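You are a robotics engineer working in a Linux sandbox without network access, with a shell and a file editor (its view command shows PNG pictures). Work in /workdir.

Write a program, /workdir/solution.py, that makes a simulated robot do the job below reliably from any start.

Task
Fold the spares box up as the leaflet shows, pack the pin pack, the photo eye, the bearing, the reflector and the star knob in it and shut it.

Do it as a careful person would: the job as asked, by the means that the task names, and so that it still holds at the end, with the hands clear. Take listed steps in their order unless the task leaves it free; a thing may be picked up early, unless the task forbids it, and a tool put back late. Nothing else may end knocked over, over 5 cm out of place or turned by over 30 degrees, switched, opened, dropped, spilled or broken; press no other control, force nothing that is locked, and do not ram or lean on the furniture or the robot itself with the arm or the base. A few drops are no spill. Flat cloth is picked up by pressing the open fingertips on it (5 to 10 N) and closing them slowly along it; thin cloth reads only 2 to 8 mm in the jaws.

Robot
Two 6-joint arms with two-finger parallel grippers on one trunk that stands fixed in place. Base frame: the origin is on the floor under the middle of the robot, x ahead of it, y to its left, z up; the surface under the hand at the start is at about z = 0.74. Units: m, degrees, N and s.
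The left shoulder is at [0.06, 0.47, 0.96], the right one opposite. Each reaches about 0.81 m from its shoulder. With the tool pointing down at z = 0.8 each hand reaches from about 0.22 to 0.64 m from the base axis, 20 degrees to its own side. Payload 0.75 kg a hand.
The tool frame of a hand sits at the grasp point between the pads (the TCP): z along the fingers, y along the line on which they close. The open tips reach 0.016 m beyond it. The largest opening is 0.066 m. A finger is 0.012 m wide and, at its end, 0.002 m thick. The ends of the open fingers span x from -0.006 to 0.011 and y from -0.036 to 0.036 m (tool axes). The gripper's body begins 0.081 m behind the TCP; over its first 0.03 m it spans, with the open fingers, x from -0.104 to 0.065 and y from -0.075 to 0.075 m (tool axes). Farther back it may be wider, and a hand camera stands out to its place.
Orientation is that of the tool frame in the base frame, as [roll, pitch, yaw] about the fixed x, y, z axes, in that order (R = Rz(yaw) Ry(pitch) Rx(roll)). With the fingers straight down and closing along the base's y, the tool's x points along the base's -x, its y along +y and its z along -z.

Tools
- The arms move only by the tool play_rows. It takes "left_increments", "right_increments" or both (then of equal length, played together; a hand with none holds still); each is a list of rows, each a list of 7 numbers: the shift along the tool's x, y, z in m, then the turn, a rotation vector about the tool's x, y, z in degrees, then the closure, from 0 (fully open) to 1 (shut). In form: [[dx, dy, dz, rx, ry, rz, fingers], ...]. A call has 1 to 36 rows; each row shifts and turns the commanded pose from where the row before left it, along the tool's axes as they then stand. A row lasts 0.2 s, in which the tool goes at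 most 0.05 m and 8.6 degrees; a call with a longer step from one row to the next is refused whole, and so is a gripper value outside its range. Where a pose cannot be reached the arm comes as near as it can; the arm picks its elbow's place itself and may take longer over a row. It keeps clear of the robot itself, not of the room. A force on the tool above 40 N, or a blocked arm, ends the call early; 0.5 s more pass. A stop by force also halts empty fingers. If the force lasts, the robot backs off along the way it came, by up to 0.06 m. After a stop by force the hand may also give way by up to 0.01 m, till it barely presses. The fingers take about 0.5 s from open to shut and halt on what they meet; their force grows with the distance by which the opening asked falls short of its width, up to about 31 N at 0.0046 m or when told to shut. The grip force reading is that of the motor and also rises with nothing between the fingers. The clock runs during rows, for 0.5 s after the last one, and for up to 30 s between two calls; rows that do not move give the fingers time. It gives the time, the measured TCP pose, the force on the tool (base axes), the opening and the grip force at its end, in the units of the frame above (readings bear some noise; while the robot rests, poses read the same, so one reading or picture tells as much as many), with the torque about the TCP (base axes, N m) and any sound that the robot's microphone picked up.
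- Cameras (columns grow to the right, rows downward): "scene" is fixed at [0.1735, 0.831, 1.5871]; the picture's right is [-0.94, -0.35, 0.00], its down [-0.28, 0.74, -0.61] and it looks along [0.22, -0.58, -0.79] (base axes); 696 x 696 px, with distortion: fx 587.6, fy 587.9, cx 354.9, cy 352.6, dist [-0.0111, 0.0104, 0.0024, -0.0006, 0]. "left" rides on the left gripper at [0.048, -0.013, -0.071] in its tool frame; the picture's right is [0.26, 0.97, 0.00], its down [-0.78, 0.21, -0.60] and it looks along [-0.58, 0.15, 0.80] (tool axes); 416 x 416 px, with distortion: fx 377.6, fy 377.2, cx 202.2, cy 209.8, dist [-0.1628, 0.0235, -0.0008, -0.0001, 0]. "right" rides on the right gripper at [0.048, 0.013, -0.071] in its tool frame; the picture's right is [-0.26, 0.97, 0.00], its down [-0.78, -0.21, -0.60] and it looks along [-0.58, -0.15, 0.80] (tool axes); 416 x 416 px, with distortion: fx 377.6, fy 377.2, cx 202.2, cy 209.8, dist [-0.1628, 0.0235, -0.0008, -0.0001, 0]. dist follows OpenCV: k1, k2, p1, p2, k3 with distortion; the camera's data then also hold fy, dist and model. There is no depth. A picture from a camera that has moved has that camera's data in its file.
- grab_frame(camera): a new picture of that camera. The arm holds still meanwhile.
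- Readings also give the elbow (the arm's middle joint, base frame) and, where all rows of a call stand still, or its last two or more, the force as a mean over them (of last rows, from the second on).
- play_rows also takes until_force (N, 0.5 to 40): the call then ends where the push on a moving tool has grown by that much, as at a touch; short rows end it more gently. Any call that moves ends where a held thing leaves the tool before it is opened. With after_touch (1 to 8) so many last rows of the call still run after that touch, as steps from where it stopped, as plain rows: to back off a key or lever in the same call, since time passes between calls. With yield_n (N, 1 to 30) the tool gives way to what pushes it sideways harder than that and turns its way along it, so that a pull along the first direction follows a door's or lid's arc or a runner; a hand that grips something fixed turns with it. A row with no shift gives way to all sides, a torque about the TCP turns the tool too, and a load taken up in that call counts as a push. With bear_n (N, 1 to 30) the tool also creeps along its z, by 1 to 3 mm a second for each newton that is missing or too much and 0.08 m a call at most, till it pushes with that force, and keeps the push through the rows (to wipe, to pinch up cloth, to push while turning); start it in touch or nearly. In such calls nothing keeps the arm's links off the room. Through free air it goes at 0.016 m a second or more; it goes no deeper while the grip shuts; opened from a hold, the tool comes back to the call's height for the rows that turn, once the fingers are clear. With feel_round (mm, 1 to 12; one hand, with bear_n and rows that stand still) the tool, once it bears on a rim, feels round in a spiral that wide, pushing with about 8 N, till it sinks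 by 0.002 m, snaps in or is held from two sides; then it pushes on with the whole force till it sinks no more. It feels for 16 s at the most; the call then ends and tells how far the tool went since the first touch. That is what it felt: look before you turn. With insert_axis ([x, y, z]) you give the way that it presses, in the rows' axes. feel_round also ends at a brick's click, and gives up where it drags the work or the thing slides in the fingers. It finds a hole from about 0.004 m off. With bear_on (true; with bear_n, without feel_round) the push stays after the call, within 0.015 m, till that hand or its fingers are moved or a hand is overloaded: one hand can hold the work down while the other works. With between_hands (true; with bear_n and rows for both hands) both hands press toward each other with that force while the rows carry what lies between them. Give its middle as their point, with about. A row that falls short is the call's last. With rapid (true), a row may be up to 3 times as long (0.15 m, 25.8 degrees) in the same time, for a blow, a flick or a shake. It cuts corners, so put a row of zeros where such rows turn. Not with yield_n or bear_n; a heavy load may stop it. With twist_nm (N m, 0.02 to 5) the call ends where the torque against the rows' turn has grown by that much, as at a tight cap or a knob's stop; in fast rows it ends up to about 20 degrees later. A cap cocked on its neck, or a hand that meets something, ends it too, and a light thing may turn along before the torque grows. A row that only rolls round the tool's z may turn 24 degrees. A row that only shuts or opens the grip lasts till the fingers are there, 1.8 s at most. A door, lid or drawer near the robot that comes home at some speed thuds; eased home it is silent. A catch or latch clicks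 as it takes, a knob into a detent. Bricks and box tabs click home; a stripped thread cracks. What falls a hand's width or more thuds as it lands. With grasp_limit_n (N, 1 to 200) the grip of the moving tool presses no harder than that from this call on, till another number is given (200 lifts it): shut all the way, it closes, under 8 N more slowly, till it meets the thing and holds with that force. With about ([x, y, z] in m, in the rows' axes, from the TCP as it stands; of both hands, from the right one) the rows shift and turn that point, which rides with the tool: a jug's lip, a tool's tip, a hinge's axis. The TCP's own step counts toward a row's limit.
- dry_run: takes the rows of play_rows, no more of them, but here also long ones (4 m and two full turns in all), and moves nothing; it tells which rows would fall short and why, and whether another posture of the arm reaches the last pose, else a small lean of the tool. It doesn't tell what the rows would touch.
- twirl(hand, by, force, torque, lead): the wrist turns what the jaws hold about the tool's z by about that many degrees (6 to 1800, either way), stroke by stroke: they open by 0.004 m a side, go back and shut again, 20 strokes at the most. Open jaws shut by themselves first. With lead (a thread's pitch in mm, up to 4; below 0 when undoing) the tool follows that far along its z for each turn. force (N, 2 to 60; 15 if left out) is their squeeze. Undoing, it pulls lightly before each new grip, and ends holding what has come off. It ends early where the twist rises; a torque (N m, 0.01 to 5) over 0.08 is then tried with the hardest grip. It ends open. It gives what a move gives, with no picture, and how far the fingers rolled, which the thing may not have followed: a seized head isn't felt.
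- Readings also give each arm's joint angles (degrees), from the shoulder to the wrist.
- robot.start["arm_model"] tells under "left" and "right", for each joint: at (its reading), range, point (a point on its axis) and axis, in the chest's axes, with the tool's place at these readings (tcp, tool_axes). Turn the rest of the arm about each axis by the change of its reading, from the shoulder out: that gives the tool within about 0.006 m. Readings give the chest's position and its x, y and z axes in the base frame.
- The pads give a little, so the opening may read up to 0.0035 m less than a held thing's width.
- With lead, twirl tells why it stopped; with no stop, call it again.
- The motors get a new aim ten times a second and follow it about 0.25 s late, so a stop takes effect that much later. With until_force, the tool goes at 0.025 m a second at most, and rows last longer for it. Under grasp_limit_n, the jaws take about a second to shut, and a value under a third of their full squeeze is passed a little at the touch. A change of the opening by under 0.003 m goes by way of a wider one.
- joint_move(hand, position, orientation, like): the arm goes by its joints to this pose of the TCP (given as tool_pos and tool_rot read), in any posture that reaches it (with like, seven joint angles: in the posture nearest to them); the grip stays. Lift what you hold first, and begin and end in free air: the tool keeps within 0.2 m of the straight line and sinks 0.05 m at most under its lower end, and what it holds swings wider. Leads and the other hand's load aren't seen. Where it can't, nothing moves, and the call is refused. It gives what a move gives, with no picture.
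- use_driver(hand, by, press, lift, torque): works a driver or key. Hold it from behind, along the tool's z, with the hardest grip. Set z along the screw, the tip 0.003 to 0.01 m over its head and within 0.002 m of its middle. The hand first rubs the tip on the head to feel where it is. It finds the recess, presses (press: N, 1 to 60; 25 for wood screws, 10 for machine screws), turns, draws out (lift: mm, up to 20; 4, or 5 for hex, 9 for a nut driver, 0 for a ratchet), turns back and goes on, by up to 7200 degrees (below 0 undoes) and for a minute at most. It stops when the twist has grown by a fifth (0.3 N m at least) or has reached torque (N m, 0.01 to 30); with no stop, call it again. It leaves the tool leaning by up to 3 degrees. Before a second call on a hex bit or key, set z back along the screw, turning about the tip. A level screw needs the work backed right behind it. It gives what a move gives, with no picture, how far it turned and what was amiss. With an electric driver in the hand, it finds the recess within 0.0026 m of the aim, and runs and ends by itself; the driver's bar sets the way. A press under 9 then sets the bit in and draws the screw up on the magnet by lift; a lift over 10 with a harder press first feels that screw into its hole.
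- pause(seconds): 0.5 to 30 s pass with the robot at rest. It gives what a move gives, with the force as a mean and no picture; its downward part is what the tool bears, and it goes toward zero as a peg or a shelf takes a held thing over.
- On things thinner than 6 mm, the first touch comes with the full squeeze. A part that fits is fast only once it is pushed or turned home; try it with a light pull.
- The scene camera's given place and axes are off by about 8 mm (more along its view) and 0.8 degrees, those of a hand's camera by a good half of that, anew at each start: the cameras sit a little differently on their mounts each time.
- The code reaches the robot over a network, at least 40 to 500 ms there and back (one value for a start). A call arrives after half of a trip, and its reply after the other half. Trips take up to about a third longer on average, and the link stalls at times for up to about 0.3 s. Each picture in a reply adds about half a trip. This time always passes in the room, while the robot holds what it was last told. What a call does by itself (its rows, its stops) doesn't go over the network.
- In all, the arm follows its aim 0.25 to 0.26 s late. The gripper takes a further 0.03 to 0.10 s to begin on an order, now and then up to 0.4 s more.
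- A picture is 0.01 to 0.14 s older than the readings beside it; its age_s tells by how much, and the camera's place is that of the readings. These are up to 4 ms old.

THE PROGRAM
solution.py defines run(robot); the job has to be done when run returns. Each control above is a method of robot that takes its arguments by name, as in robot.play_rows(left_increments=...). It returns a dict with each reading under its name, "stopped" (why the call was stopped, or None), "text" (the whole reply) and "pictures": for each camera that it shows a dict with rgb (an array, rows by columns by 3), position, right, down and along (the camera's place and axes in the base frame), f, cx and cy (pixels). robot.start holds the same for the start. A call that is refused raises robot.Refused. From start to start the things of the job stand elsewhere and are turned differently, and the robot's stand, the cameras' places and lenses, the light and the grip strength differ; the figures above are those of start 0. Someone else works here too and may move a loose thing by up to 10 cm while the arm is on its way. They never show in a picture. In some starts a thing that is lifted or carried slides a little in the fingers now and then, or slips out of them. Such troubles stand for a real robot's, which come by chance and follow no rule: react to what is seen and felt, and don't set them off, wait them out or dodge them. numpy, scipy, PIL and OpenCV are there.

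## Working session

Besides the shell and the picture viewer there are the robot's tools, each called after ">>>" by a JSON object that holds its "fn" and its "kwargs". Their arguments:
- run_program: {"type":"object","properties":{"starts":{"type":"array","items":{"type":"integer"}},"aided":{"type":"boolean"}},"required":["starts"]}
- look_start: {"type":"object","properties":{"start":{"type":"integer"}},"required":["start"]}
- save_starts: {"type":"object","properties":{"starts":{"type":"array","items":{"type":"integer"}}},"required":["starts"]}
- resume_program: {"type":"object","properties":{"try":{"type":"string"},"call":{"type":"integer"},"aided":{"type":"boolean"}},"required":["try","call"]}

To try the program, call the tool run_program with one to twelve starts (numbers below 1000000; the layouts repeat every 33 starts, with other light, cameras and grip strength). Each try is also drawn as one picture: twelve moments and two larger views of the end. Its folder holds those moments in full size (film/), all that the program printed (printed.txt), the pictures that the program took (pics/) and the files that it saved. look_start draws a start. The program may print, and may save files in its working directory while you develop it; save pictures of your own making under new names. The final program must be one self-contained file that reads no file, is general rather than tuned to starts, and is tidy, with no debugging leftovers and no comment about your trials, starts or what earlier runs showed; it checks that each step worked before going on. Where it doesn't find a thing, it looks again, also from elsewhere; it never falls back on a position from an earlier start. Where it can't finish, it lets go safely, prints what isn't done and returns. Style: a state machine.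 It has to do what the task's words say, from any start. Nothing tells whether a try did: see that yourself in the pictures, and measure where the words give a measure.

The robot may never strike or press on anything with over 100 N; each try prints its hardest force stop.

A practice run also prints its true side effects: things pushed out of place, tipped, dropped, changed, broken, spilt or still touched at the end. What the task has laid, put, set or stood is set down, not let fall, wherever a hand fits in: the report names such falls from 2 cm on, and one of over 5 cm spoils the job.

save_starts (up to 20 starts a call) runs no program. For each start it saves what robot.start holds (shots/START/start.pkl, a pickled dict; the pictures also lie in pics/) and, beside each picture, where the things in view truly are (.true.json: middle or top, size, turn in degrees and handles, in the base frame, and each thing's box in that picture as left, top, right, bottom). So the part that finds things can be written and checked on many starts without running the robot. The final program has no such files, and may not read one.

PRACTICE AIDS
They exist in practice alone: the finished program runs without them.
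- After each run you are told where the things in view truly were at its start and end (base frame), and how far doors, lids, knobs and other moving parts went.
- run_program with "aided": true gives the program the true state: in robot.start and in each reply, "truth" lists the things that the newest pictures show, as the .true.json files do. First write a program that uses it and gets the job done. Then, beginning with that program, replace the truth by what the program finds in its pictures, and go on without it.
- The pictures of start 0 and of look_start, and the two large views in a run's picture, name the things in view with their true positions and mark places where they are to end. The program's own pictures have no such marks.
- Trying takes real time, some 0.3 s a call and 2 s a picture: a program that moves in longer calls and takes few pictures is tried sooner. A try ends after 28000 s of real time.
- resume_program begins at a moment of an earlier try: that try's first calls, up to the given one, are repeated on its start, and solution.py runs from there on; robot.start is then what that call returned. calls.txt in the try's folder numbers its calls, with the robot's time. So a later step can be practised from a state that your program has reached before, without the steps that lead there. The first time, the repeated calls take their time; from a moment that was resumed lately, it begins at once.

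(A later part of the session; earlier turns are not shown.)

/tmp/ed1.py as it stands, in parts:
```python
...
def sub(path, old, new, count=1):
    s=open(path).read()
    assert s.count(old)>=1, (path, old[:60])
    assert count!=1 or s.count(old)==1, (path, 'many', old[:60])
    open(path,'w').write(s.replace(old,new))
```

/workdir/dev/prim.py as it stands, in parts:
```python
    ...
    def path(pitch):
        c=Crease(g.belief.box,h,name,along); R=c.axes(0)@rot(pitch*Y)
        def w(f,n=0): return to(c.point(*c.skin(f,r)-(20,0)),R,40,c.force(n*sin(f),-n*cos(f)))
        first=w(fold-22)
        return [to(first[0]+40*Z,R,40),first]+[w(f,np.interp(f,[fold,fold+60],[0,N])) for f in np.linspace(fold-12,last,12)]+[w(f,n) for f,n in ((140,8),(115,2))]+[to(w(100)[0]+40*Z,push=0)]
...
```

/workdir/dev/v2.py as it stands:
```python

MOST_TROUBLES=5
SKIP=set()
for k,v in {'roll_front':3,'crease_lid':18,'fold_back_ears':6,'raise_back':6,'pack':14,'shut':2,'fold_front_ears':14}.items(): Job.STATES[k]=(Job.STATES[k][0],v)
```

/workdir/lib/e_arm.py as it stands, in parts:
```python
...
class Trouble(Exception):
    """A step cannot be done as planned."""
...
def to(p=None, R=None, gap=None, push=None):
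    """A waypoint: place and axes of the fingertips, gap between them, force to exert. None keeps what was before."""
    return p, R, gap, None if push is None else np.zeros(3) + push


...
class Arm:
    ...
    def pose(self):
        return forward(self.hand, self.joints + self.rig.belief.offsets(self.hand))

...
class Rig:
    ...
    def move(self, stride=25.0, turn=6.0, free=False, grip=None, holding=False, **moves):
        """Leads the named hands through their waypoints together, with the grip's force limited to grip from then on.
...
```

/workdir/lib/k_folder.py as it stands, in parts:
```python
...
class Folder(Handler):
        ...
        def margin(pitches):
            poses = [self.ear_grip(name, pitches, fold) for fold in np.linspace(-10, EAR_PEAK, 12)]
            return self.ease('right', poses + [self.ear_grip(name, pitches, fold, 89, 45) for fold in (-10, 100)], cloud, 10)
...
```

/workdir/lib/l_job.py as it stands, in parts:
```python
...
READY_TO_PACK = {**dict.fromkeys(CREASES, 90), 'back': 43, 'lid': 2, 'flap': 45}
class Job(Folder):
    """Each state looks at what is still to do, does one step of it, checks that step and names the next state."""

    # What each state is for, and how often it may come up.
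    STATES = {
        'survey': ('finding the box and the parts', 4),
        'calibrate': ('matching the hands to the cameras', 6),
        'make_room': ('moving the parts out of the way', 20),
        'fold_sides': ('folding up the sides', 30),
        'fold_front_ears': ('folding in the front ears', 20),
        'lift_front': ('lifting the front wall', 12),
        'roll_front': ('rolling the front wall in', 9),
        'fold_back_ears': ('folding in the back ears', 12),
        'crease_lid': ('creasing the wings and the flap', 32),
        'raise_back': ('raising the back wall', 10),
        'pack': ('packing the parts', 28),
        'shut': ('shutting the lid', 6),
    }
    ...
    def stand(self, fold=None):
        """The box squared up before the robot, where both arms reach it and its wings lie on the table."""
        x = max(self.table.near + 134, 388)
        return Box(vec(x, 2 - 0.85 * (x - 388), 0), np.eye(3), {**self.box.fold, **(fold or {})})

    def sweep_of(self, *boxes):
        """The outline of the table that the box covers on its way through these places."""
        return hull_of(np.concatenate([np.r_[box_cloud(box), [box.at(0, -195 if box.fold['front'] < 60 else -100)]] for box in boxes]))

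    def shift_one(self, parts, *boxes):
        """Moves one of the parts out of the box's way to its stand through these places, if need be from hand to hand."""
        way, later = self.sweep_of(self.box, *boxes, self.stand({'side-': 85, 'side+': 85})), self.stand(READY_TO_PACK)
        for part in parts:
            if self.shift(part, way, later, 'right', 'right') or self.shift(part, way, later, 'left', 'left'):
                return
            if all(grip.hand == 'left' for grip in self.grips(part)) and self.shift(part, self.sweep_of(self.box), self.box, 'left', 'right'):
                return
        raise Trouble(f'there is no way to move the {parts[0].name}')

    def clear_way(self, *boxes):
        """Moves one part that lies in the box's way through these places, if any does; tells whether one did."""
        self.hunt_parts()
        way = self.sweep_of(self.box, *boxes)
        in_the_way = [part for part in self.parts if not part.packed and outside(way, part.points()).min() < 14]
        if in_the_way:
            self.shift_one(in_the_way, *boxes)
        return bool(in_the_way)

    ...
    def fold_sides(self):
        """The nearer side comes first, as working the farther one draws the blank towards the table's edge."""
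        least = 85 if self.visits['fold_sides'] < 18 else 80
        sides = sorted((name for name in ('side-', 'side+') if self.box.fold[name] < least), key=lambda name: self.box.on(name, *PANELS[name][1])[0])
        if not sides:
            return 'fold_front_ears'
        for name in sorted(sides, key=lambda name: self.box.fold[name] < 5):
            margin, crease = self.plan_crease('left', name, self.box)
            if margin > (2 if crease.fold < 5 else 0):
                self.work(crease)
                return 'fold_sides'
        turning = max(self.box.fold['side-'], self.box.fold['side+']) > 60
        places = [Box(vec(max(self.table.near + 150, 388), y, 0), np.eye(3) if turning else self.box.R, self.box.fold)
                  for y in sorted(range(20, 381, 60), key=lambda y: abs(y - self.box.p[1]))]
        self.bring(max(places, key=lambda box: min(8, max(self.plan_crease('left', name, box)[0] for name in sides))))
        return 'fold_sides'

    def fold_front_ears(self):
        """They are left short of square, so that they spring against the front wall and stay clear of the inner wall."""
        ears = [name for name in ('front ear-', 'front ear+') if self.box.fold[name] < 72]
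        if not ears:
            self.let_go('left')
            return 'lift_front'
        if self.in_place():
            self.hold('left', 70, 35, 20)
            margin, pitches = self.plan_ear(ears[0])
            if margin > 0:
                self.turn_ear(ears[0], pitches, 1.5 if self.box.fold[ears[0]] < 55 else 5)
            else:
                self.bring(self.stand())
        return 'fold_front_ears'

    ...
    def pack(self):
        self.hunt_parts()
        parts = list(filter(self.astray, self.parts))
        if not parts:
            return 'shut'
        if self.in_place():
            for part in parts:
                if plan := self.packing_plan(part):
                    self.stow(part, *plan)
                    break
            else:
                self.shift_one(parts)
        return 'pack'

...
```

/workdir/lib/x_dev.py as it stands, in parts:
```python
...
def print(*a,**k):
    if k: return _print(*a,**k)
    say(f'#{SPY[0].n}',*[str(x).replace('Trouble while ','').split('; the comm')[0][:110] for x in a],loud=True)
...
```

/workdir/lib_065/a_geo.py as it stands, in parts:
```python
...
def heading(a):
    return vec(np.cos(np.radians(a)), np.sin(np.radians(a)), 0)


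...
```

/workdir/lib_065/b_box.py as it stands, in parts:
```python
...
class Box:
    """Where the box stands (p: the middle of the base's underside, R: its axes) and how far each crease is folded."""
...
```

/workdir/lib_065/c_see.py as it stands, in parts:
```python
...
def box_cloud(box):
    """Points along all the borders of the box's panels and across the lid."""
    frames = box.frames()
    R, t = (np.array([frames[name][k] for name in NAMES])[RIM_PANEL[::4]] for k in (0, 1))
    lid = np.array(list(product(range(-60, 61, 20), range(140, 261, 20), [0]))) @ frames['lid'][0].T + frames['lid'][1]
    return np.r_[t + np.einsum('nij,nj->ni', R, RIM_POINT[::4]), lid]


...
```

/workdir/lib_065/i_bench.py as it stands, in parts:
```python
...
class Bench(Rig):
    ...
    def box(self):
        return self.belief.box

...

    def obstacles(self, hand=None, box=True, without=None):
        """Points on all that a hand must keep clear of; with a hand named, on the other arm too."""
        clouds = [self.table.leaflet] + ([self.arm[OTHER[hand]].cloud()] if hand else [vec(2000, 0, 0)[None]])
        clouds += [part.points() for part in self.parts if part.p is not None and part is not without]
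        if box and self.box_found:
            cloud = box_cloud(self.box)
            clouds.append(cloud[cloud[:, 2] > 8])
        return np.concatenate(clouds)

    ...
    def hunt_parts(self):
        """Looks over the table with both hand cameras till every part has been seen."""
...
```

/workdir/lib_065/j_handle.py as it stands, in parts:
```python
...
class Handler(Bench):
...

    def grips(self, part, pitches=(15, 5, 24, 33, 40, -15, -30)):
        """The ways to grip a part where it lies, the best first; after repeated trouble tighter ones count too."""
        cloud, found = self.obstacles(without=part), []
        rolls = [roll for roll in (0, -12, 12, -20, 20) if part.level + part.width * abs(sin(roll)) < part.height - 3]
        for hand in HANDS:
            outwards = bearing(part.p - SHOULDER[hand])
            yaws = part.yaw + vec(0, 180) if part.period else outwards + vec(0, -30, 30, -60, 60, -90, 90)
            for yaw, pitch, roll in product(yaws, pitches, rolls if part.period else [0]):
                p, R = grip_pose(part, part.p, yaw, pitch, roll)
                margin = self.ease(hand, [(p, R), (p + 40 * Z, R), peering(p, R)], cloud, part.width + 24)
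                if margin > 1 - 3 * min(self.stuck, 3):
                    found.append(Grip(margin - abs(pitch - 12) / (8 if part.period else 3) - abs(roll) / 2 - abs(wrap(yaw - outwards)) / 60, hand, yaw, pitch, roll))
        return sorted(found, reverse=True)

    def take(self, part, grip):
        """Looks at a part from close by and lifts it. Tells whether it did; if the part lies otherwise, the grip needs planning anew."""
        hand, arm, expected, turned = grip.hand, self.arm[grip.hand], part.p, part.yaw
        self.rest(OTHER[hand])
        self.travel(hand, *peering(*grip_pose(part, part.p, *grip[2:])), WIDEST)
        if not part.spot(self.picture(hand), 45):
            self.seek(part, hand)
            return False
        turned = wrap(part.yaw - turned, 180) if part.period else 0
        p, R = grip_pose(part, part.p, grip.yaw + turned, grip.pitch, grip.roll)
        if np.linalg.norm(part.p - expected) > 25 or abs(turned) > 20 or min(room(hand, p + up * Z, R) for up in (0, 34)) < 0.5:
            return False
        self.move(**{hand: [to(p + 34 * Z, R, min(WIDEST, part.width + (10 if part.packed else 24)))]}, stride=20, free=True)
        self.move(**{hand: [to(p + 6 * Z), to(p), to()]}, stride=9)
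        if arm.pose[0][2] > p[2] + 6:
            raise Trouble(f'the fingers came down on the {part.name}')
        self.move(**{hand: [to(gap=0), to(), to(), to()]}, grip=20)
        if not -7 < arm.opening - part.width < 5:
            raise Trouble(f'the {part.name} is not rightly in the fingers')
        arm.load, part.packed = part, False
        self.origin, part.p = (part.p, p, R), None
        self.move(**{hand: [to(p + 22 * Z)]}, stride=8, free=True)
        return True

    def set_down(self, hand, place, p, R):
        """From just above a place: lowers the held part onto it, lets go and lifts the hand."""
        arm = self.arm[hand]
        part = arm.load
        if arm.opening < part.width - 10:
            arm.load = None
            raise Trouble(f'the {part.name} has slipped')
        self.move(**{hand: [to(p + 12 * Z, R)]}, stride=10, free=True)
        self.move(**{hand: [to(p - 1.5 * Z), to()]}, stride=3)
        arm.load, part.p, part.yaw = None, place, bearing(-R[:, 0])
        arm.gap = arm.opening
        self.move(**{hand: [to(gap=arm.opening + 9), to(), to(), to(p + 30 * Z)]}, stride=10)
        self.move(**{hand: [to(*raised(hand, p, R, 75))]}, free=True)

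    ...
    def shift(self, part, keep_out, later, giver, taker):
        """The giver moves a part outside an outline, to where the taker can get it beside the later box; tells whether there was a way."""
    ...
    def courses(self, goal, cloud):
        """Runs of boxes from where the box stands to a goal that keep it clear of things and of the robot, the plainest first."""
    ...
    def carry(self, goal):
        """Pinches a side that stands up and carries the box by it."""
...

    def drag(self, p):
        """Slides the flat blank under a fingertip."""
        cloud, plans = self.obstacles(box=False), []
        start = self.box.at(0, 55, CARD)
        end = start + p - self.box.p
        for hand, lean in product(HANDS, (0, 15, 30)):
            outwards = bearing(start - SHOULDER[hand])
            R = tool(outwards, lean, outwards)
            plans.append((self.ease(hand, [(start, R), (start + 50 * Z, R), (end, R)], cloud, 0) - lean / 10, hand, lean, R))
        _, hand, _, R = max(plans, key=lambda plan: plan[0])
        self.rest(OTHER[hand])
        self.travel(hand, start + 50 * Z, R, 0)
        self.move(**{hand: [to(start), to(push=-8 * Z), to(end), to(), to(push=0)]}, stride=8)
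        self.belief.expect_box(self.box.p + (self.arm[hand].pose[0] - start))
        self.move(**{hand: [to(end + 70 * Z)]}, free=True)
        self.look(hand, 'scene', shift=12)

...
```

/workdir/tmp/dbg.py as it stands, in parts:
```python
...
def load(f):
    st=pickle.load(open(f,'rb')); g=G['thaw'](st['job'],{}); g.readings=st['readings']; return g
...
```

```bash
cd /workdir && cat > /tmp/op.py <<'EOF'
import pickle,glob,re,os
for d in sorted(glob.glob('runs/0[4-6]*')):
    if not os.path.exists(d+'/calls.pkl'): continue
    try: calls=pickle.load(open(d+'/calls.pkl','rb'))
    except Exception as e: continue
    log=open(d+'/log.txt').read()
    takes=[(int(m[1]),m[2]) for m in re.finditer(r'#(\d+) take (\w+(?: \w+)?) \[',log)]
    for i,c in enumerate(calls):
        if 'take' in c['who'] and c['kw'].get('grasp_limit_n')==20:
            name=[n for k,n in takes if k<c['n']]
            h='left' if 'left_increments' in c['kw'] else 'right'
            print(name[-1] if name else '?',d[5:],c['n'],h,[round(x['r'][h+'_opening']*1000,1) for x in calls[i:i+4]])
EOF
python /tmp/op.py | sort | awk '{print}' | head -120
```

```text
bearing 062_start0 168 right [39.3, 39.3, 39.3, 39.3]
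bearing 062_start27 183 right [39.1, 39.1, 39.1, 39.1]
bearing 062_start7 190 right [39.4, 39.4, 39.4, 39.4]
bearing 062_start9 285 right [39.3, 39.3, 39.3, 39.3]
bearing 063_start13 176 right [38.2, 38.2, 38.2, 38.2]
bearing 063_start14 153 right [38.9, 38.9, 38.9, 38.9]
bearing 063_start15 24 right [38.3, 38.3, 38.3, 38.3]
bearing 063_start18 240 right [39.4, 39.4, 38.8, 38.8]
bearing 063_start2 235 right [38.1, 38.1, 38.1, 38.1]
bearing 063_start2 787 right [38.4, 38.4, 38.4, 38.4]
bearing 063_start4 663 right [38.3, 38.3, 38.3, 38.3]
bearing 063_start6 198 right [39.3, 39.3, 39.3, 39.3]
bearing 063_start6 653 right [39.3, 39.3, 39.3, 39.3]
bearing 063_start8 195 right [39.3, 39.3, 39.3, 39.3]
bearing 064_start3 441 right [0.0, 0.0, 0.0, 66.0]
bearing 064_start3 450 right [38.6, 38.6, 38.6, 38.6]
bearing 065_start10 484 right [38.6, 38.6, 38.6, 38.6]
photo eye 062_start0 157 right [29.0, 29.0, 29.0, 29.0]
photo eye 062_start21 163 right [29.1, 29.1, 29.1, 29.1]
photo eye 062_start27 172 right [31.3, 31.3, 31.3, 31.3]
photo eye 062_start28 201 right [0.0, 0.0, 0.0, 66.0]
photo eye 062_start28 274 right [29.1, 29.1, 29.1, 29.1]
photo eye 062_start7 179 right [29.2, 29.2, 29.2, 29.2]
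photo eye 062_start9 245 right [33.1, 31.5, 31.5, 31.5]
photo eye 063_start10 131 right [29.0, 29.0, 29.0, 29.0]
photo eye 063_start13 165 right [29.2, 29.2, 29.2, 29.2]
photo eye 063_start14 142 right [29.0, 29.0, 29.0, 29.0]
photo eye 063_start16 244 right [29.3, 29.3, 29.3, 29.3]
photo eye 063_start18 165 left [29.2, 29.2, 29.2, 29.2]
photo eye 063_start2 220 right [29.1, 29.1, 29.1, 29.1]
photo eye 063_start2 771 right [29.1, 29.1, 29.1, 29.1]
photo eye 063_start3 139 right [29.2, 29.2, 29.2, 29.2]
photo eye 063_start4 135 right [29.2, 29.2, 29.2, 29.2]
photo eye 063_start4 647 right [31.0, 31.0, 31.0, 31.0]
photo eye 063_start6 187 right [29.1, 29.1, 29.1, 29.1]
photo eye 063_start6 637 right [29.1, 29.1, 29.1, 29.1]
photo eye 063_start8 184 right [29.0, 29.0, 29.0, 29.0]
photo eye 064_start3 425 right [29.2, 29.2, 29.2, 29.2]
photo eye 065_start10 468 right [29.0, 29.0, 29.0, 29.0]
pin pack 062_start21 152 right [27.3, 27.3, 27.3, 27.3]
pin pack 062_start27 160 left [27.3, 27.3, 27.3, 27.3]
pin pack 062_start7 168 right [27.4, 27.4, 27.4, 27.4]
pin pack 062_start9 146 left [27.4, 27.4, 27.4, 27.4]
pin pack 063_start10 23 right [29.3, 29.3, 29.3, 29.3]
pin pack 063_start11 162 right [27.4, 27.4, 27.4, 27.4]
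pin pack 063_start13 154 right [27.2, 27.2, 27.2, 27.2]
pin pack 063_start14 131 right [29.7, 29.7, 29.5, 29.5]
pin pack 063_start15 189 right [27.4, 27.4, 27.4, 27.4]
pin pack 063_start16 302 right [31.2, 29.3, 29.3, 29.3]
pin pack 063_start18 153 right [27.4, 27.4, 27.4, 27.4]
pin pack 063_start2 209 right [27.3, 27.3, 27.3, 27.3]
pin pack 063_start2 755 right [27.3, 27.3, 27.3, 27.3]
pin pack 063_start3 128 right [27.4, 27.4, 27.4, 27.4]
pin pack 063_start4 631 right [27.4, 27.4, 27.4, 27.4]
pin pack 063_start6 24 right [27.3, 27.3, 27.3, 27.3]
pin pack 063_start6 621 right [29.1, 28.8, 28.8, 28.8]
pin pack 063_start8 173 right [27.4, 27.4, 27.4, 27.4]
pin pack 064_start3 409 right [27.4, 27.4, 27.4, 27.4]
pin pack 065_start10 452 right [27.4, 27.4, 27.4, 27.4]
reflector 062_start0 180 left [35.0, 35.0, 35.0, 35.0]
reflector 062_start23 144 right [35.2, 35.2, 35.2, 35.2]
reflector 062_start27 194 right [35.0, 35.0, 35.0, 35.0]
reflector 062_start28 120 right [35.0, 35.0, 35.0, 35.0]
reflector 062_start28 212 right [35.0, 35.0, 35.0, 35.0]
reflector 062_start7 23 left [35.3, 35.3, 35.3, 35.3]
reflector 062_start9 158 right [35.2, 35.2, 35.2, 35.2]
reflector 063_start10 142 right [35.0, 35.0, 35.0, 35.0]
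reflector 063_start11 173 right [35.1, 35.1, 35.1, 35.0]
reflector 063_start13 187 right [35.2, 35.2, 35.2, 35.2]
reflector 063_start14 165 left [35.2, 35.2, 35.2, 35.2]
reflector 063_start15 35 right [37.0, 37.0, 37.0, 37.0]
reflector 063_start16 255 right [35.0, 35.0, 35.0, 35.0]
reflector 063_start18 177 right [35.0, 35.0, 35.0, 35.0]
reflector 063_start2 247 left [35.1, 35.1, 35.1, 35.1]
reflector 063_start2 804 left [35.1, 35.1, 35.1, 35.1]
reflector 063_start3 151 left [35.2, 35.2, 35.2, 35.2]
reflector 063_start4 151 right [35.0, 35.0, 35.0, 35.0]
reflector 063_start4 679 right [35.0, 35.0, 35.0, 35.0]
reflector 063_start6 209 right [36.3, 36.3, 36.3, 36.3]
reflector 063_start6 669 right [35.1, 35.1, 35.1, 35.1]
reflector 063_start8 287 left [35.2, 35.2, 35.2, 35.2]
reflector 064_start3 467 left [35.2, 35.2, 35.2, 35.2]
reflector 065_start10 500 right [35.3, 35.3, 35.3, 35.3]
star knob 062_start0 192 right [36.5, 36.5, 36.5, 36.5]
star knob 062_start21 174 right [36.3, 36.3, 13.1, 25.5]
star knob 062_start21 187 right [37.8, 37.8, 37.8, 37.8]
star knob 062_start28 131 right [36.3, 36.3, 36.3, 36.3]
star knob 062_start7 201 right [37.3, 37.3, 37.3, 37.3]
star knob 062_start9 169 right [37.3, 37.3, 37.3, 37.3]
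star knob 063_start10 153 right [37.2, 37.2, 37.2, 37.2]
star knob 063_start11 184 right [37.1, 37.1, 37.0, 37.0]
star knob 063_start13 198 right [36.4, 36.4, 36.4, 36.4]
star knob 063_start15 200 right [35.6, 35.6, 35.6, 35.6]
star knob 063_start15 236 right [30.0, 15.5, 6.9, 18.8]
star knob 063_start18 188 right [37.3, 37.3, 37.3, 37.3]
star knob 063_start2 259 right [36.5, 36.5, 36.5, 36.5]
star knob 063_start2 821 right [37.2, 37.2, 37.2, 37.2]
star knob 063_start3 163 right [37.3, 37.3, 37.3, 37.3]
star knob 063_start4 162 right [35.4, 35.0, 35.0, 35.0]
star knob 063_start4 695 right [36.6, 36.6, 36.6, 36.6]
star knob 063_start6 685 right [37.2, 37.2, 37.2, 37.2]
star knob 063_start8 206 right [36.3, 36.3, 36.3, 36.3]
star knob 064_start3 486 right [36.8, 36.8, 32.2, 32.2]
star knob 065_start10 516 right [37.2, 37.2, 37.2, 37.2]
```

```bash
cd /workdir && cat > /tmp/e1.py <<'EOF'
exec(open('/tmp/ed1.py').read())
J='lib/j_handle.py'; L='lib/l_job.py'; I='lib/i_bench.py'
sub(J,'''    def grips(self, part, pitches=(15, 5, 24, 33, 40, -15, -30)):
        """The ways to grip a part where it lies, the best first; after repeated trouble tighter ones count too."""
        cloud, found = self.obstacles(without=part), []
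''','''    def grips(self, part, box=None):
        """The ways to grip a part where it lies beside the box, the best first; after repeated trouble tighter ones count too."""
        cloud, found = self.obstacles(box=box, without=part), []
''')
sub(J,"product(yaws, pitches, rolls if part.period else [0])","product(yaws, (15, 5, 24, 33, 40, -15, -30), rolls if part.period else [0])")
sub(I,'''    def obstacles(self, hand=None, box=True, without=None):
        """Points on all that a hand must keep clear of; with a hand named, on the other arm too."""
''','''    def obstacles(self, hand=None, box=None, without=None):
        """Points on all that a hand must keep clear of; with a hand named, on the other arm too.

        The box counts as it stands, unless another one is given in its stead or False leaves it out.
        """
''')
sub(I,'''        if box and self.box_found:
            cloud = box_cloud(self.box)
''','''        if box is not False and self.box_found:
            cloud = box_cloud(box or self.box)
''')
sub(J,'''        if not -7 < arm.opening - part.width < 5:
            raise Trouble(f'the {part.name} is not rightly in the fingers')
        arm.load, part.packed = part, False
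        self.origin, part.p = (part.p, p, R), None
        self.move(**{hand: [to(p + 22 * Z)]}, stride=8, free=True)
        return True
''','''        if not -4 < arm.opening - part.width < 5:
            raise Trouble(f'the {part.name} is not rightly in the fingers')
        arm.load, part.packed = part, False
        self.origin, part.p = (part.p, p, R), None
        self.move(**{hand: [to(p + 22 * Z)]}, stride=8, free=True)
        if arm.opening < part.width - 7:
            raise Trouble(f'the {part.name} has slipped')
        return True
''')
sub(J,'''        self.move(**{hand: [to(p - 1.5 * Z), to()]}, stride=3)
        arm.load,''','''        self.move(**{hand: [to(p - 1.5 * Z), to()]}, stride=3)
        if arm.pose[0][2] > p[2] + 6 and place is not self.origin[0]:
            raise Trouble(f'the {part.name} has come down on something')
        arm.load,''')
sub(J,'''    def drag(self, p):''','''    def back_off(self, part):
        """Carries the box a little way, to where it leaves the hands most room at a part."""
        cloud = self.obstacles(box=False)
        places = [Box(self.box.p + 70 * heading(a), self.box.R, self.box.fold) for a in range(0, 360, 45)]
        places = [box for box in places if self.table.margin(box.p) > 70 and self.courses(box, cloud)[0][0] > -3]
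        if places:
            self.carry(max(places, key=lambda box: max((grip.merit for grip in self.grips(part, box)), default=-99)))

    def drag(self, p):''')
sub(L,'''        'fold_front_ears': ('folding''','''        'clear_stand': ('making room for the folded box', 12),
        'fold_front_ears': ('folding''')
sub(L,'''        """Moves one of the parts out of the box's way to its stand through these places, if need be from hand to hand."""
        way, later = self.sweep_of(self.box, *boxes, self.stand({'side-': 85, 'side+': 85})), self.stand(READY_TO_PACK)
        for part in parts:
            if self.shift(part, way, later, 'right', 'right') or self.shift(part, way, later, 'left', 'left'):
                return
            if all(grip.hand == 'left' for grip in self.grips(part)) and self.shift(part, self.sweep_of(self.box), self.box, 'left', 'right'):
                return
        raise Trouble(f'there is no way to move the {parts[0].name}')
''','''        """Moves one of the parts out of the box's way to its stand through these places, if need be from hand to hand.

        Tells whether there was a way.
        """
        way, later = self.sweep_of(self.box, *boxes, self.stand({'side-': 85, 'side+': 85})), self.stand(READY_TO_PACK)
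        return any(self.shift(part, way, later, 'right', 'right') or self.shift(part, way, later, 'left', 'left')
                   or all(grip.hand == 'left' for grip in self.grips(part))
                   and self.shift(part, self.sweep_of(self.box), self.box, 'left', 'right') for part in parts)

    def must_shift(self, parts, *boxes):
        """If the parts stay out of reach time and again, the box gives way to them first."""
        if self.stuck > 2 and max(self.box.fold['side-'], self.box.fold['side+']) > 60 and not self.grips(parts[0]):
            self.back_off(parts[0])
        if not self.shift_one(parts, *boxes):
            raise Trouble(f'there is no way to move the {parts[0].name}')
''')
sub(L,"            self.shift_one(in_the_way, *boxes)\n","            self.must_shift(in_the_way, *boxes)\n")
sub(L,"                self.shift_one(parts)\n","                self.must_shift(parts)\n")
sub(L,'''        if not sides:
            return 'fold_front_ears'
''','''        if not sides:
            return 'clear_stand'
''')
sub(L,'''    def fold_front_ears(self):''','''    def clear_stand(self):
        """Parts that the folded box would hem in are moved while the hands can still get at them."""
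        self.hunt_parts()
        later = self.stand(READY_TO_PACK)
        hemmed = [part for part in self.parts if all(grip.merit < 3 for grip in self.grips(part, later))]
        if self.visits['clear_stand'] < 9 and self.shift_one(hemmed):
            return 'clear_stand'
        return 'fold_front_ears'

    def fold_front_ears(self):''')
EOF
python /tmp/e1.py && grep -n "obstacles(" lib/*.py | grep -v "def " && cat tmp/fall && tmp/fall 2>&1 | tail -40
```

```text
lib/i_bench.py:61:        arm, cloud, routes = self.arm[hand], self.obstacles(hand), []
lib/i_bench.py:176:        cloud, azimuth, found = self.obstacles(hand), bearing(target - SHOULDER[hand]), []
lib/j_handle.py:26:        cloud, found = self.obstacles(box=box, without=part), []
lib/j_handle.py:86:        others = self.obstacles(without=part)
lib/j_handle.py:98:        cloud, walls = self.obstacles(without=part), box_cloud(later)
lib/j_handle.py:120:        cloud, plans, margins = self.obstacles(without=part), [], {}
lib/j_handle.py:173:        cloud, plans = self.obstacles(box=False), []
lib/j_handle.py:208:        cloud = self.obstacles(box=False)
lib/j_handle.py:216:        cloud, plans = self.obstacles(box=False), []
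lib/k_folder.py:27:        cloud, plans = self.obstacles(box=False), []
lib/k_folder.py:145:        cloud = self.obstacles('right', box=False)
#!/bin/bash
cd /workdir; L=${@:-$(seq 0 32)}; echo $L | tr ' ' '\n' | OMP_NUM_THREADS=1 OPENBLAS_NUM_THREADS=1 xargs -P2 -n3 python tmp/fake.py 2>&1 | sort -n | cut -c1-260
0 rows 3248 pics 130 shifts 4 carry 1 drag 0 END #617 t=650 
1 rows 3235 pics 131 shifts 5 carry 1 drag 0 END #623 t=647 
2 rows 3217 pics 133 shifts 4 carry 2 drag 0 END #623 t=643 
3 rows 2984 pics 129 shifts 3 carry 1 drag 0 packing the parts: there is no way to move the reflector | END #603 t=597 
4 rows 3084 pics 129 shifts 3 carry 1 drag 0 END #601 t=617 
5 rows 3249 pics 131 shifts 5 carry 1 drag 0 END #623 t=650 
6 rows 3093 pics 132 shifts 3 carry 2 drag 0 END #609 t=619 
7 rows 3145 pics 131 shifts 5 carry 1 drag 0 END #623 t=629 
8 rows 3502 pics 130 shifts 4 carry 1 drag 0 END #628 t=700 
9 rows 3026 pics 129 shifts 3 carry 1 drag 0 END #601 t=605 
10 rows 3011 pics 130 shifts 4 carry 1 drag 0 END #610 t=602 
11 rows 3130 pics 132 shifts 3 carry 2 drag 0 END #608 t=626 
12 rows 3099 pics 132 shifts 3 carry 2 drag 0 packing the parts: there is no way to move the pin pack | END #614 t=620 
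13 rows 3089 pics 130 shifts 4 carry 1 drag 0 END #611 t=618 
14 rows 3196 pics 130 shifts 4 carry 1 drag 0 END #613 t=639 
15 rows 3133 pics 133 shifts 4 carry 2 drag 0 END #620 t=627 
16 rows 3017 pics 130 shifts 4 carry 1 drag 0 END #611 t=603 
17 rows 3336 pics 131 shifts 5 carry 1 drag 0 END #625 t=667 
18 rows 3142 pics 130 shifts 4 carry 1 drag 0 END #614 t=628 
19 rows 3087 pics 131 shifts 5 carry 1 drag 0 END #621 t=617 
20 rows 3065 pics 129 shifts 3 carry 1 drag 0 END #601 t=613 
21 rows 2985 pics 129 shifts 3 carry 1 drag 0 END #600 t=597 
22 rows 3012 pics 130 shifts 4 carry 1 drag 0 END #611 t=602 
23 rows 2943 pics 131 shifts 3 carry 1 drag 1 END #604 t=589 
24 rows 3040 pics 130 shifts 4 carry 1 drag 0 END #611 t=608 
25 rows 3208 pics 134 shifts 5 carry 2 drag 0 END #631 t=642 
26 rows 2972 pics 132 shifts 3 carry 2 drag 0 END #608 t=594 
27 rows 3236 pics 130 shifts 4 carry 1 drag 0 END #616 t=647 
28 rows 2997 pics 129 shifts 3 carry 1 drag 0 END #599 t=599 
29 rows 3394 pics 130 shifts 4 carry 1 drag 0 END #625 t=679 
30 rows 3119 pics 134 shifts 5 carry 2 drag 0 END #630 t=624 
31 rows 3050 pics 130 shifts 4 carry 1 drag 0 END #611 t=610 
32 rows 3215 pics 131 shifts 5 carry 1 drag 0 END #624 t=643 
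```

```bash
cd /workdir && cat tmp/fake.py | head -80; grep -n -B12 -A8 "no way" /tmp/f/log3.txt | cut -c1-160; grep -n -B6 -A8 "no way" /tmp/f/log12.txt | cut -c1-160
```

```text
"""dry run of solution.py with an ideal robot and ideal perception. usage: fake.py START..."""
import pickle,sys,copy,numpy as np,json,os,time
from scipy.spatial.transform import Rotation as Ro
class Fake:
    class Refused(Exception): pass
    def __init__(s,n):
        s.start=pickle.load(open(f'/workdir/shots/{n}/start.pkl','rb')); s.r={k:v for k,v in s.start.items() if k not in('pictures','arm_model')}
        s.truth={t['name']:t for t in json.load(open(f'/workdir/shots/{n}/pics/000_scene.true.json'))['things']}; s.rows=0; s.pics=0; s.min={'left':2,'right':2}; s.worst=99
        s.seat={}
        for h in('left','right'):
            R=s.R(h); P=s.start['pictures'][h]; s.seat[h]={k:R.T@(np.array(P[k])-(np.array(s.r[h+'_tool_pos']) if k=='position' else 0)) for k in('position','right','down','along')}
    def R(s,h): return Ro.from_euler('xyz',s.r[h+'_tool_rot'],degrees=True).as_matrix()
    def out(s): return dict(s.r,stopped=None,text='',pictures={})
    def play_rows(s,**kw):
        for h in('left','right'):
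            for row in kw.get(h+'_increments',[]):
                assert np.all(np.isfinite(row))
                R=s.R(h); s.r[h+'_tool_pos']=list(np.array(s.r[h+'_tool_pos'])+R@row[:3]); s.r[h+'_tool_rot']=list(Ro.from_matrix(R@Ro.from_rotvec(row[3:6],degrees=True).as_matrix()).as_euler('xyz',degrees=True)); s.r[h+'_opening']=max(s.min[h]/1000,0.066*(1-row[6])); s.rows+=1; s.r['time']+=0.2
            if h+'_increments' in kw:
                a=G['SPY'][0].job.arm[h]; p,R=G['forward'](h,a.goal); s.r[h+'_tool_pos']=G['to_metres'](p-16*R[:,2]); s.r[h+'_tool_rot']=list(Ro.from_matrix(R).as_euler('xyz',degrees=True))
        s.r['left_wrist_torque']=s.r['right_wrist_torque']=[0,0,0]
        return s.out()
    def pause(s,**kw): return s.out()
    def grab_frame(s,camera):
        P=dict(s.start['pictures'][camera]); s.pics+=1; P['rgb']=P['rgb'][:8,:8]
        if camera!='scene':
            R=s.R(camera)
            for k,v in s.seat[camera].items(): P[k]=list(R@v+(np.array(s.r[camera+'_tool_pos']) if k=='position' else 0))
        return dict(s.out(),pictures={camera:P})
if __name__=='__main__':
    os.makedirs('/tmp/f',exist_ok=True); os.chdir('/tmp/f'); G={}; exec(compile(open('/workdir/solution.py').read(),'solution.py','exec'),G)
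    def fit(s,v,w=0): s.matched=np.full(15,100); s.missed=np.zeros(15,int); return s
    G['Belief'].fit=fit; G['Belief'].fit_fingertips=lambda s,v,o:True; G['Belief'].take_in=lambda *a:None; G['search_box']=lambda v,b,y:[b]; G['Part'].spot=lambda s,v,r:True
    J=G['Job']; fm=G['from_metres']
    def stock(g):
        if g.box_found: return
        t=f.truth['spares box']; g.belief.expect_box(fm(t['centre']),t['yaw']); g.box_found=True
        if n in (0,5,14):
            g.table.right={0:-310,5:-338,14:-216}[n]
            if n: T=g.table; T.front=np.array([(620 if n==5 else 720,y,0) for y in (range(-30,480,16) if n==5 else range(270,750,16))],float); T.leaflet=np.concatenate([T.front+(0.3*z,0,z) for z in range(0,330,25)])
        for p in g.parts:
            t=f.truth.get(p.name,{'centre':[.33,-.2,0],'yaw':0}); p.p=fm(t['centre'])*(1,1,0); p.yaw=t['yaw']
    J.take_stock=stock
    take=J.take
    def take2(g,part,gr): f.min[gr.hand]=part.width; return take(g,part,gr)
    J.take=take2; sd=J.set_down
    def sd2(g,h,*a): sd(g,h,*a); f.min[h]=2; G['say']('   down',a[0])
    J.set_down=sd2; roll=J.roll; J.roll=lambda g:(roll(g),setattr(g,'clicks',2))
    G['MOST_TROUBLES']=2; G['ASSIST']=False
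    for n in map(int,sys.argv[1:]):
        os.system(f'rm -rf /tmp/f/{n}; mkdir -p /tmp/f/{n}'); os.chdir(f'/tmp/f/{n}')
        f=Fake(n); G['LOG']=open(f'/tmp/f/log{n}.txt','w'); out=[]; G['_print']=lambda *a,**k:print(*a,**k) if k else out.append(' '.join(map(str,a)))
        G['run'](f); L=open(f'/tmp/f/log{n}.txt').read()
        print(n,'rows',f.rows,'pics',f.pics,'shifts',L.count(' take ')-L.count(' stow '),'carry',L.count(' carry '),'drag',L.count(' drag '),' | '.join(dict.fromkeys(o.split(' ',1)[1][:400] if 'END' not in o else o.split('real')[0] for o in out if 'folded, packed' not in o and 'Not done' not in o)),flush=True)
123-   down [382.  -15.8   3. ]
124-  #528 look r 1500/0  
125- #528 stow bearing [ 578. -203.] right [27.3 15.   0. ] 90 15
126- #528 take bearing [ 578. -203.] right [27.3 15.   0. ]
127-  #537 look r+s 1500/0  
128-   down [429.  -23.8   3. ]
129-  #544 look r 1500/0  
130- #544 stow star knob [ 322. -226.] right [73. 15.  0.] 90 15
131- #544 take star knob [ 322. -226.] right [73. 15.  0.]
132-  #553 look r+s 1500/0  
133-   down [384.   43.2   3. ]
134-  #560 look r 1500/0  
135:#560 packing the parts: there is no way to move the reflector
136-#560 t=537 [6s cpu 6] recover
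137-#563 t=541 [6s cpu 6] pack
138- #563 stow reflector [572.  19.] left [-24.  24. -12.] -90 15
139- #563 take reflector [572.  19.] left [-24.  24. -12.]
140-  #572 look l+s 1500/0  
141-   down [431.   33.2   3. ]
142-  #579 look l 1500/0  
143-#579 t=556 [6s cpu 6] shut
132-  #555 look r 1500/0  
133- #555 stow star knob [ 392. -270.] right [61.1 15.   0. ] 90 15
134- #555 take star knob [ 392. -270.] right [61.1 15.   0. ]
135-  #564 look r+s 1500/0  
136-   down [384.   43.2   3. ]
137-  #571 look r 1500/0  
138:#571 packing the parts: there is no way to move the pin pack
139-#571 t=559 [8s cpu 8] recover
140-#574 t=563 [8s cpu 8] pack
141- #574 stow pin pack [540. 111.] left [-94.  15.   0.] -90 15
142- #574 take pin pack [540. 111.] left [-94.  15.   0.]
143-  #583 look l+s 1500/0  
144-   down [340.    6.2   3. ]
145-  #590 look l 1500/0  
146-#590 t=579 [8s cpu 8] shut
```

```bash
cd /workdir && ./mk -e dev/v2.py && cp -r lib lib_066
```

```text
(no output)
```

>>> {"fn": "run_program", "kwargs": {"starts": [17,20,25,26,29,30,32,48,49,33,34,38], "aided": true}}

```text
start 17: the program ran to its end; ended at 719 s after 327 calls; force stops 2, the hardest at 40 N; side effects: none; picture: runs/066_start17/film.png
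truly, at the start (base frame, m): spares box middle [0.481, 0.377, 0.741], turned -18.0 degrees; pin pack middle [0.522, -0.1, 0.751], turned -78.0 degrees; spares box inside top [0.482, 0.379, 0.743], turned -18.0 degrees; photo eye middle [0.488, 0.015, 0.75], turned -92.0 degrees; bearing middle [0.371, 0.017, 0.748], turned 173.0 degrees; reflector middle [0.563, 0.081, 0.748], turned 106.0 degrees; star knob middle [0.473, 0.118, 0.752], turned 39.0 degrees; spares box left side middle [0.377, 0.411, 0.741], turned to 0.0 degrees (shut 90.0, open 0.0); spares box left front ear middle [0.345, 0.312, 0.741], turned to -0.0 degrees (shut 90.0, open 0.0); spares box front wall middle [0.449, 0.28, 0.741], turned to -0.0 degrees (shut 90.0, open 0.0); spares box left back ear middle [0.409, 0.507, 0.741], turned to 0.0 degrees (shut 90.0, open 0.0); spares box wall top middle [0.441, 0.256, 0.741], turned to -0.0 degrees (shut 90.0, open 0.0); spares box back wall middle [0.513, 0.474, 0.741], turned to -0.0 degrees (shut 90.0, open 0.0); spares box inner wall middle [0.433, 0.231, 0.741], turned to 0.0 degrees (shut 90.0, open 0.0); spares box right side middle [0.585, 0.343, 0.741], turned to 0.0 degrees (shut 90.0, open 0.0); spares box right front ear middle [0.552, 0.244, 0.741], turned to -0.0 degrees (shut 90.0, open 0.0)
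truly, at the end (base frame, m): spares box middle [0.391, 0.015, 0.741], turned 2.0 degrees; pin pack middle [0.563, -0.164, 0.751], turned -148.0 degrees; spares box inside top [0.391, 0.017, 0.743], turned 2.0 degrees; photo eye middle [0.464, -0.234, 0.75], turned -148.0 degrees; bearing middle [0.314, -0.23, 0.748], turned 159.0 degrees; reflector middle [0.725, 0.622, 0.748], turned -168.0 degrees; star knob middle [0.561, -0.268, 0.752], turned 5.0 degrees; inert cartridge middle [0.327, -0.685, 0.754], turned 3.0 degrees; inert cartridge middle [0.361, -0.685, 0.754], turned 3.0 degrees; inert cartridge middle [0.395, -0.685, 0.754], turned 3.0 degrees; inert cartridge middle [0.429, -0.685, 0.754], turned 3.0 degrees; grooved rubber pad middle [0.395, -0.685, 0.745], turned -90.0 degrees; inert cartridge middle [0.463, -0.685, 0.754], turned 3.0 degrees; pierced side plate middle [0.55, -0.74, 0.825], turned 0.0 degrees; pierced side plate middle [0.6, -0.74, 0.825], turned 0.0 degrees; spares box lid flap middle [0.38, 0.305, 0.742], turned to 0.0 degrees (shut 90.0, open 0.0)
truly, parts that move: spares box left side turns from 90 (shut) to 0 (open) degrees: 0 at the start, 0 to 155.9 on the way, 90 at the end; spares box left front ear turns from 90 (shut) to 0 (open) degrees: -0 at the start, -63.1 to 144.4 on the way, 89.6 at the end; spares box front wall turns from 90 (shut) to 0 (open) degrees: -0 at the start, -0.2 to 90 on the way, 89.5 at the end; spares box left back ear turns from 90 (shut) to 0 (open) degrees: 0 at the start, -63 to 0.2 on the way, -32.1 at the end; spares box wall top turns from 90 (shut) to 0 (open) degrees: -0 at the start, -0.1 to 96.9 on the way, 79.7 at the end; spares box back wall turns from 90 (shut) to 0 (open) degrees: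 -0 at the start, -0.3 to 0.5 on the way, -0 at the end; spares box inner wall turns from 90 (shut) to 0 (open) degrees: 0 at the start, 0 to 110.2 on the way, 99.2 at the end; spares box right side turns from 90 (shut) to 0 (open) degrees: 0 at the start, 0 to 149.9 on the way, 89.8 at the end
#31 folding up the sides: stopped in row 3 (left hand): the force on the tool passed its limit at 40 N (the readin
#321 Not done: rolling the front wall in, folding in the back ears, creasing the wings and the flap, raising the ba
END #327 t=719 real 990s cpu 44s roll_front {'survey': 1, 'calibrate': 2, 'make_room': 1, 'fold_sides': 12, 'clear_stand': 4, 'fold_front_ears': 6, 'lift_front': 2, 'roll_front': 4}

start 20: the program ran to its end; ended at 501 s after 219 calls; force stops 3, the hardest at 40 N; side effects: none; picture: runs/066_start20/film.png
truly, at the start (base frame, m): spares box middle [0.351, 0.315, 0.741], turned 158.0 degrees; pin pack middle [0.444, -0.174, 0.751], turned 161.0 degrees; spares box inside top [0.35, 0.314, 0.743], turned 158.0 degrees; photo eye middle [0.457, -0.299, 0.75], turned -71.0 degrees; bearing middle [0.324, -0.124, 0.748], turned 99.0 degrees; reflector middle [0.486, -0.084, 0.748], turned -93.0 degrees; star knob middle [0.559, 0.003, 0.752], turned 154.0 degrees; spares box left side middle [0.452, 0.275, 0.741], turned to 0.0 degrees (shut 90.0, open 0.0); spares box left front ear middle [0.491, 0.371, 0.741], turned to -0.0 degrees (shut 90.0, open 0.0); spares box left back ear middle [0.414, 0.181, 0.741], turned to 0.0 degrees (shut 90.0, open 0.0); spares box front wall middle [0.389, 0.41, 0.741], turned to -0.0 degrees (shut 90.0, open 0.0); spares box back wall middle [0.313, 0.221, 0.741], turned to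 -0.0 degrees (shut 90.0, open 0.0); spares box wall top middle [0.398, 0.434, 0.741], turned to -0.0 degrees (shut 90.0, open 0.0); spares box inner wall middle [0.408, 0.457, 0.741], turned to 0.0 degrees (shut 90.0, open 0.0); spares box right side middle [0.25, 0.356, 0.741], turned to 0.0 degrees (shut 90.0, open 0.0); spares box left lid wing middle [0.368, 0.092, 0.741], turned to 0.0 degrees (shut 90.0, open 0.0)
truly, at the end (base frame, m): spares box middle [0.32, 0.323, 0.742], turned 159.0 degrees; pin pack middle [0.444, -0.174, 0.751], turned 161.0 degrees; spares box inside top [0.32, 0.321, 0.743], turned 159.0 degrees; photo eye middle [0.457, -0.299, 0.75], turned -71.0 degrees; bearing middle [0.324, -0.124, 0.748], turned 99.0 degrees; reflector middle [0.345, -0.239, 0.748], turned -139.0 degrees; star knob middle [0.559, 0.003, 0.752], turned 154.0 degrees; spares box right back ear middle [0.195, 0.265, 0.764], turned to -23.9 degrees (shut 90.0, open 0.0); spares box right lid wing middle [0.155, 0.171, 0.742], turned to 0.1 degrees (shut 90.0, open 0.0); spares box lid middle [0.248, 0.138, 0.742], turned to -0.0 degrees (shut 90.0, open 0.0); spares box right side middle [0.24, 0.354, 0.764], turned to 91.1 degrees (shut 90.0, open 0.0); spares box back wall middle [0.283, 0.228, 0.742], turned to -0.0 degrees (shut 90.0, open 0.0); spares box lid flap middle [0.215, 0.052, 0.741], turned to 0.0 degrees (shut 90.0, open 0.0); spares box right front ear middle [0.263, 0.452, 0.764], turned to -30.6 degrees (shut 90.0, open 0.0); spares box left back ear middle [0.376, 0.196, 0.764], turned to -28.3 degrees (shut 90.0, open 0.0); spares box left lid wing middle [0.34, 0.099, 0.742], turned to 0.0 degrees (shut 90.0, open 0.0)
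truly, parts that move: spares box left side turns from 90 (shut) to 0 (open) degrees: 0 at the start, 0 to 154.4 on the way, 91.2 at the end; spares box left front ear turns from 90 (shut) to 0 (open) degrees: -0 at the start, -57.9 to 0.1 on the way, -28.3 at the end; spares box left back ear turns from 90 (shut) to 0 (open) degrees: 0 at the start, -57.9 to 0.2 on the way, -28.3 at the end; spares box front wall turns from 90 (shut) to 0 (open) degrees: -0 at the start, -0 to 0.5 on the way, 0.2 at the end; spares box back wall turns from 90 (shut) to 0 (open) degrees: -0 at the start, -0 to 0.2 on the way, -0 at the end; spares box wall top turns from 90 (shut) to 0 (open) degrees: -0 at the start, -0.1 to -0 on the way, -0.1 at the end; spares box inner wall turns from 90 (shut) to 0 (open) degrees: 0 at the start, 0 to 0 on the way, -0 at the end; spares box right side turns from 90 (shut) to 0 (open) degrees: 0 at the start, 0 to 155.7 on the way, 91.1 at the end
#184 making room for the folded box: the right hand cannot reach [555.  -0.   7.]
#192 making room for the folded box: stopped in row 5 (right hand): the force on the tool passed its limit at 40 N 
#199 making room for the folded box: the right hand cannot reach [554.   0.   7.]
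#207 making room for the folded box: the fingers came down on the star knob
#208 making room for the folded box: stopped in row 3 (right hand): the force on the tool passed its limit at 40 N 
#216 making room for the folded box: the fingers came down on the star knob
#216 Not done: making room for the folded box, folding in the front ears, lifting the front wall, rolling the front
END #219 t=500 real 693s cpu 36s clear_stand {'survey': 1, 'calibrate': 2, 'make_room': 1, 'fold_sides': 13, 'clear_stand': 6}

start 25: the program ran to its end; ended at 1196 s after 607 calls; force stops 0; side effects: none; picture: runs/066_start25/film.png
truly, at the start (base frame, m): spares box middle [0.329, 0.401, 0.741], turned 3.0 degrees; pin pack middle [0.514, -0.089, 0.751], turned -82.0 degrees; spares box inside top [0.329, 0.403, 0.743], turned 3.0 degrees; photo eye middle [0.438, 0.027, 0.75], turned 6.0 degrees; bearing middle [0.472, 0.122, 0.748], turned 95.0 degrees; reflector middle [0.387, 0.165, 0.748], turned 67.0 degrees; star knob middle [0.317, 0.108, 0.752], turned 127.0 degrees; spares box back wall middle [0.323, 0.503, 0.741], turned to -0.0 degrees (shut 90.0, open 0.0); spares box left side middle [0.22, 0.395, 0.741], turned to -0.0 degrees (shut 90.0, open 0.0); spares box front wall middle [0.335, 0.3, 0.741], turned to -0.0 degrees (shut 90.0, open 0.0); spares box left back ear middle [0.215, 0.496, 0.741], turned to 0.0 degrees (shut 90.0, open 0.0); spares box right side middle [0.438, 0.407, 0.741], turned to 0.0 degrees (shut 90.0, open 0.0); spares box inner wall middle [0.338, 0.248, 0.741], turned to 0.0 degrees (shut 90.0, open 0.0); spares box wall top middle [0.336, 0.274, 0.741], turned to -0.0 degrees (shut 90.0, open 0.0); spares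 box left front ear middle [0.226, 0.291, 0.741], turned to -0.0 degrees (shut 90.0, open 0.0); spares box right back ear middle [0.432, 0.508, 0.741], turned to 0.0 degrees (shut 90.0, open 0.0)
truly, at the end (base frame, m): spares box middle [0.379, -0.023, 0.741], turned -2.0 degrees; pin pack middle [0.324, -0.02, 0.754], turned -88.0 degrees; spares box inside top [0.379, -0.022, 0.743], turned -2.0 degrees; photo eye middle [0.366, -0.042, 0.753], turned 89.0 degrees; bearing middle [0.418, -0.059, 0.751], turned 13.0 degrees; reflector middle [0.428, 0.002, 0.751], turned 88.0 degrees; star knob middle [0.376, 0.013, 0.755], turned 119.0 degrees; spares box wall top middle [0.376, -0.099, 0.787], turned to 80.3 degrees (shut 90.0, open 0.0); spares box front wall middle [0.376, -0.103, 0.764], turned to 89.4 degrees (shut 90.0, open 0.0); spares box inner wall middle [0.377, -0.095, 0.765], turned to 98.7 degrees (shut 90.0, open 0.0); spares box left side middle [0.293, -0.021, 0.764], turned to 91.2 degrees (shut 90.0, open 0.0); spares box left lid wing middle [0.298, -0.017, 0.766], turned to 93.6 degrees (shut 90.0, open 0.0); spares box right front ear middle [0.434, -0.101, 0.764], turned to 89.6 degrees (shut 90.0, open 0.0); spares box lid middle [0.379, -0.017, 0.784], turned to 93.6 degrees (shut 90.0, open 0.0); spares box left back ear middle [0.32, 0.05, 0.763], turned to 100.5 degrees (shut 90.0, open 0.0); spares box right lid wing middle [0.458, -0.022, 0.766], turned to 98.1 degrees (shut 90.0, open 0.0)
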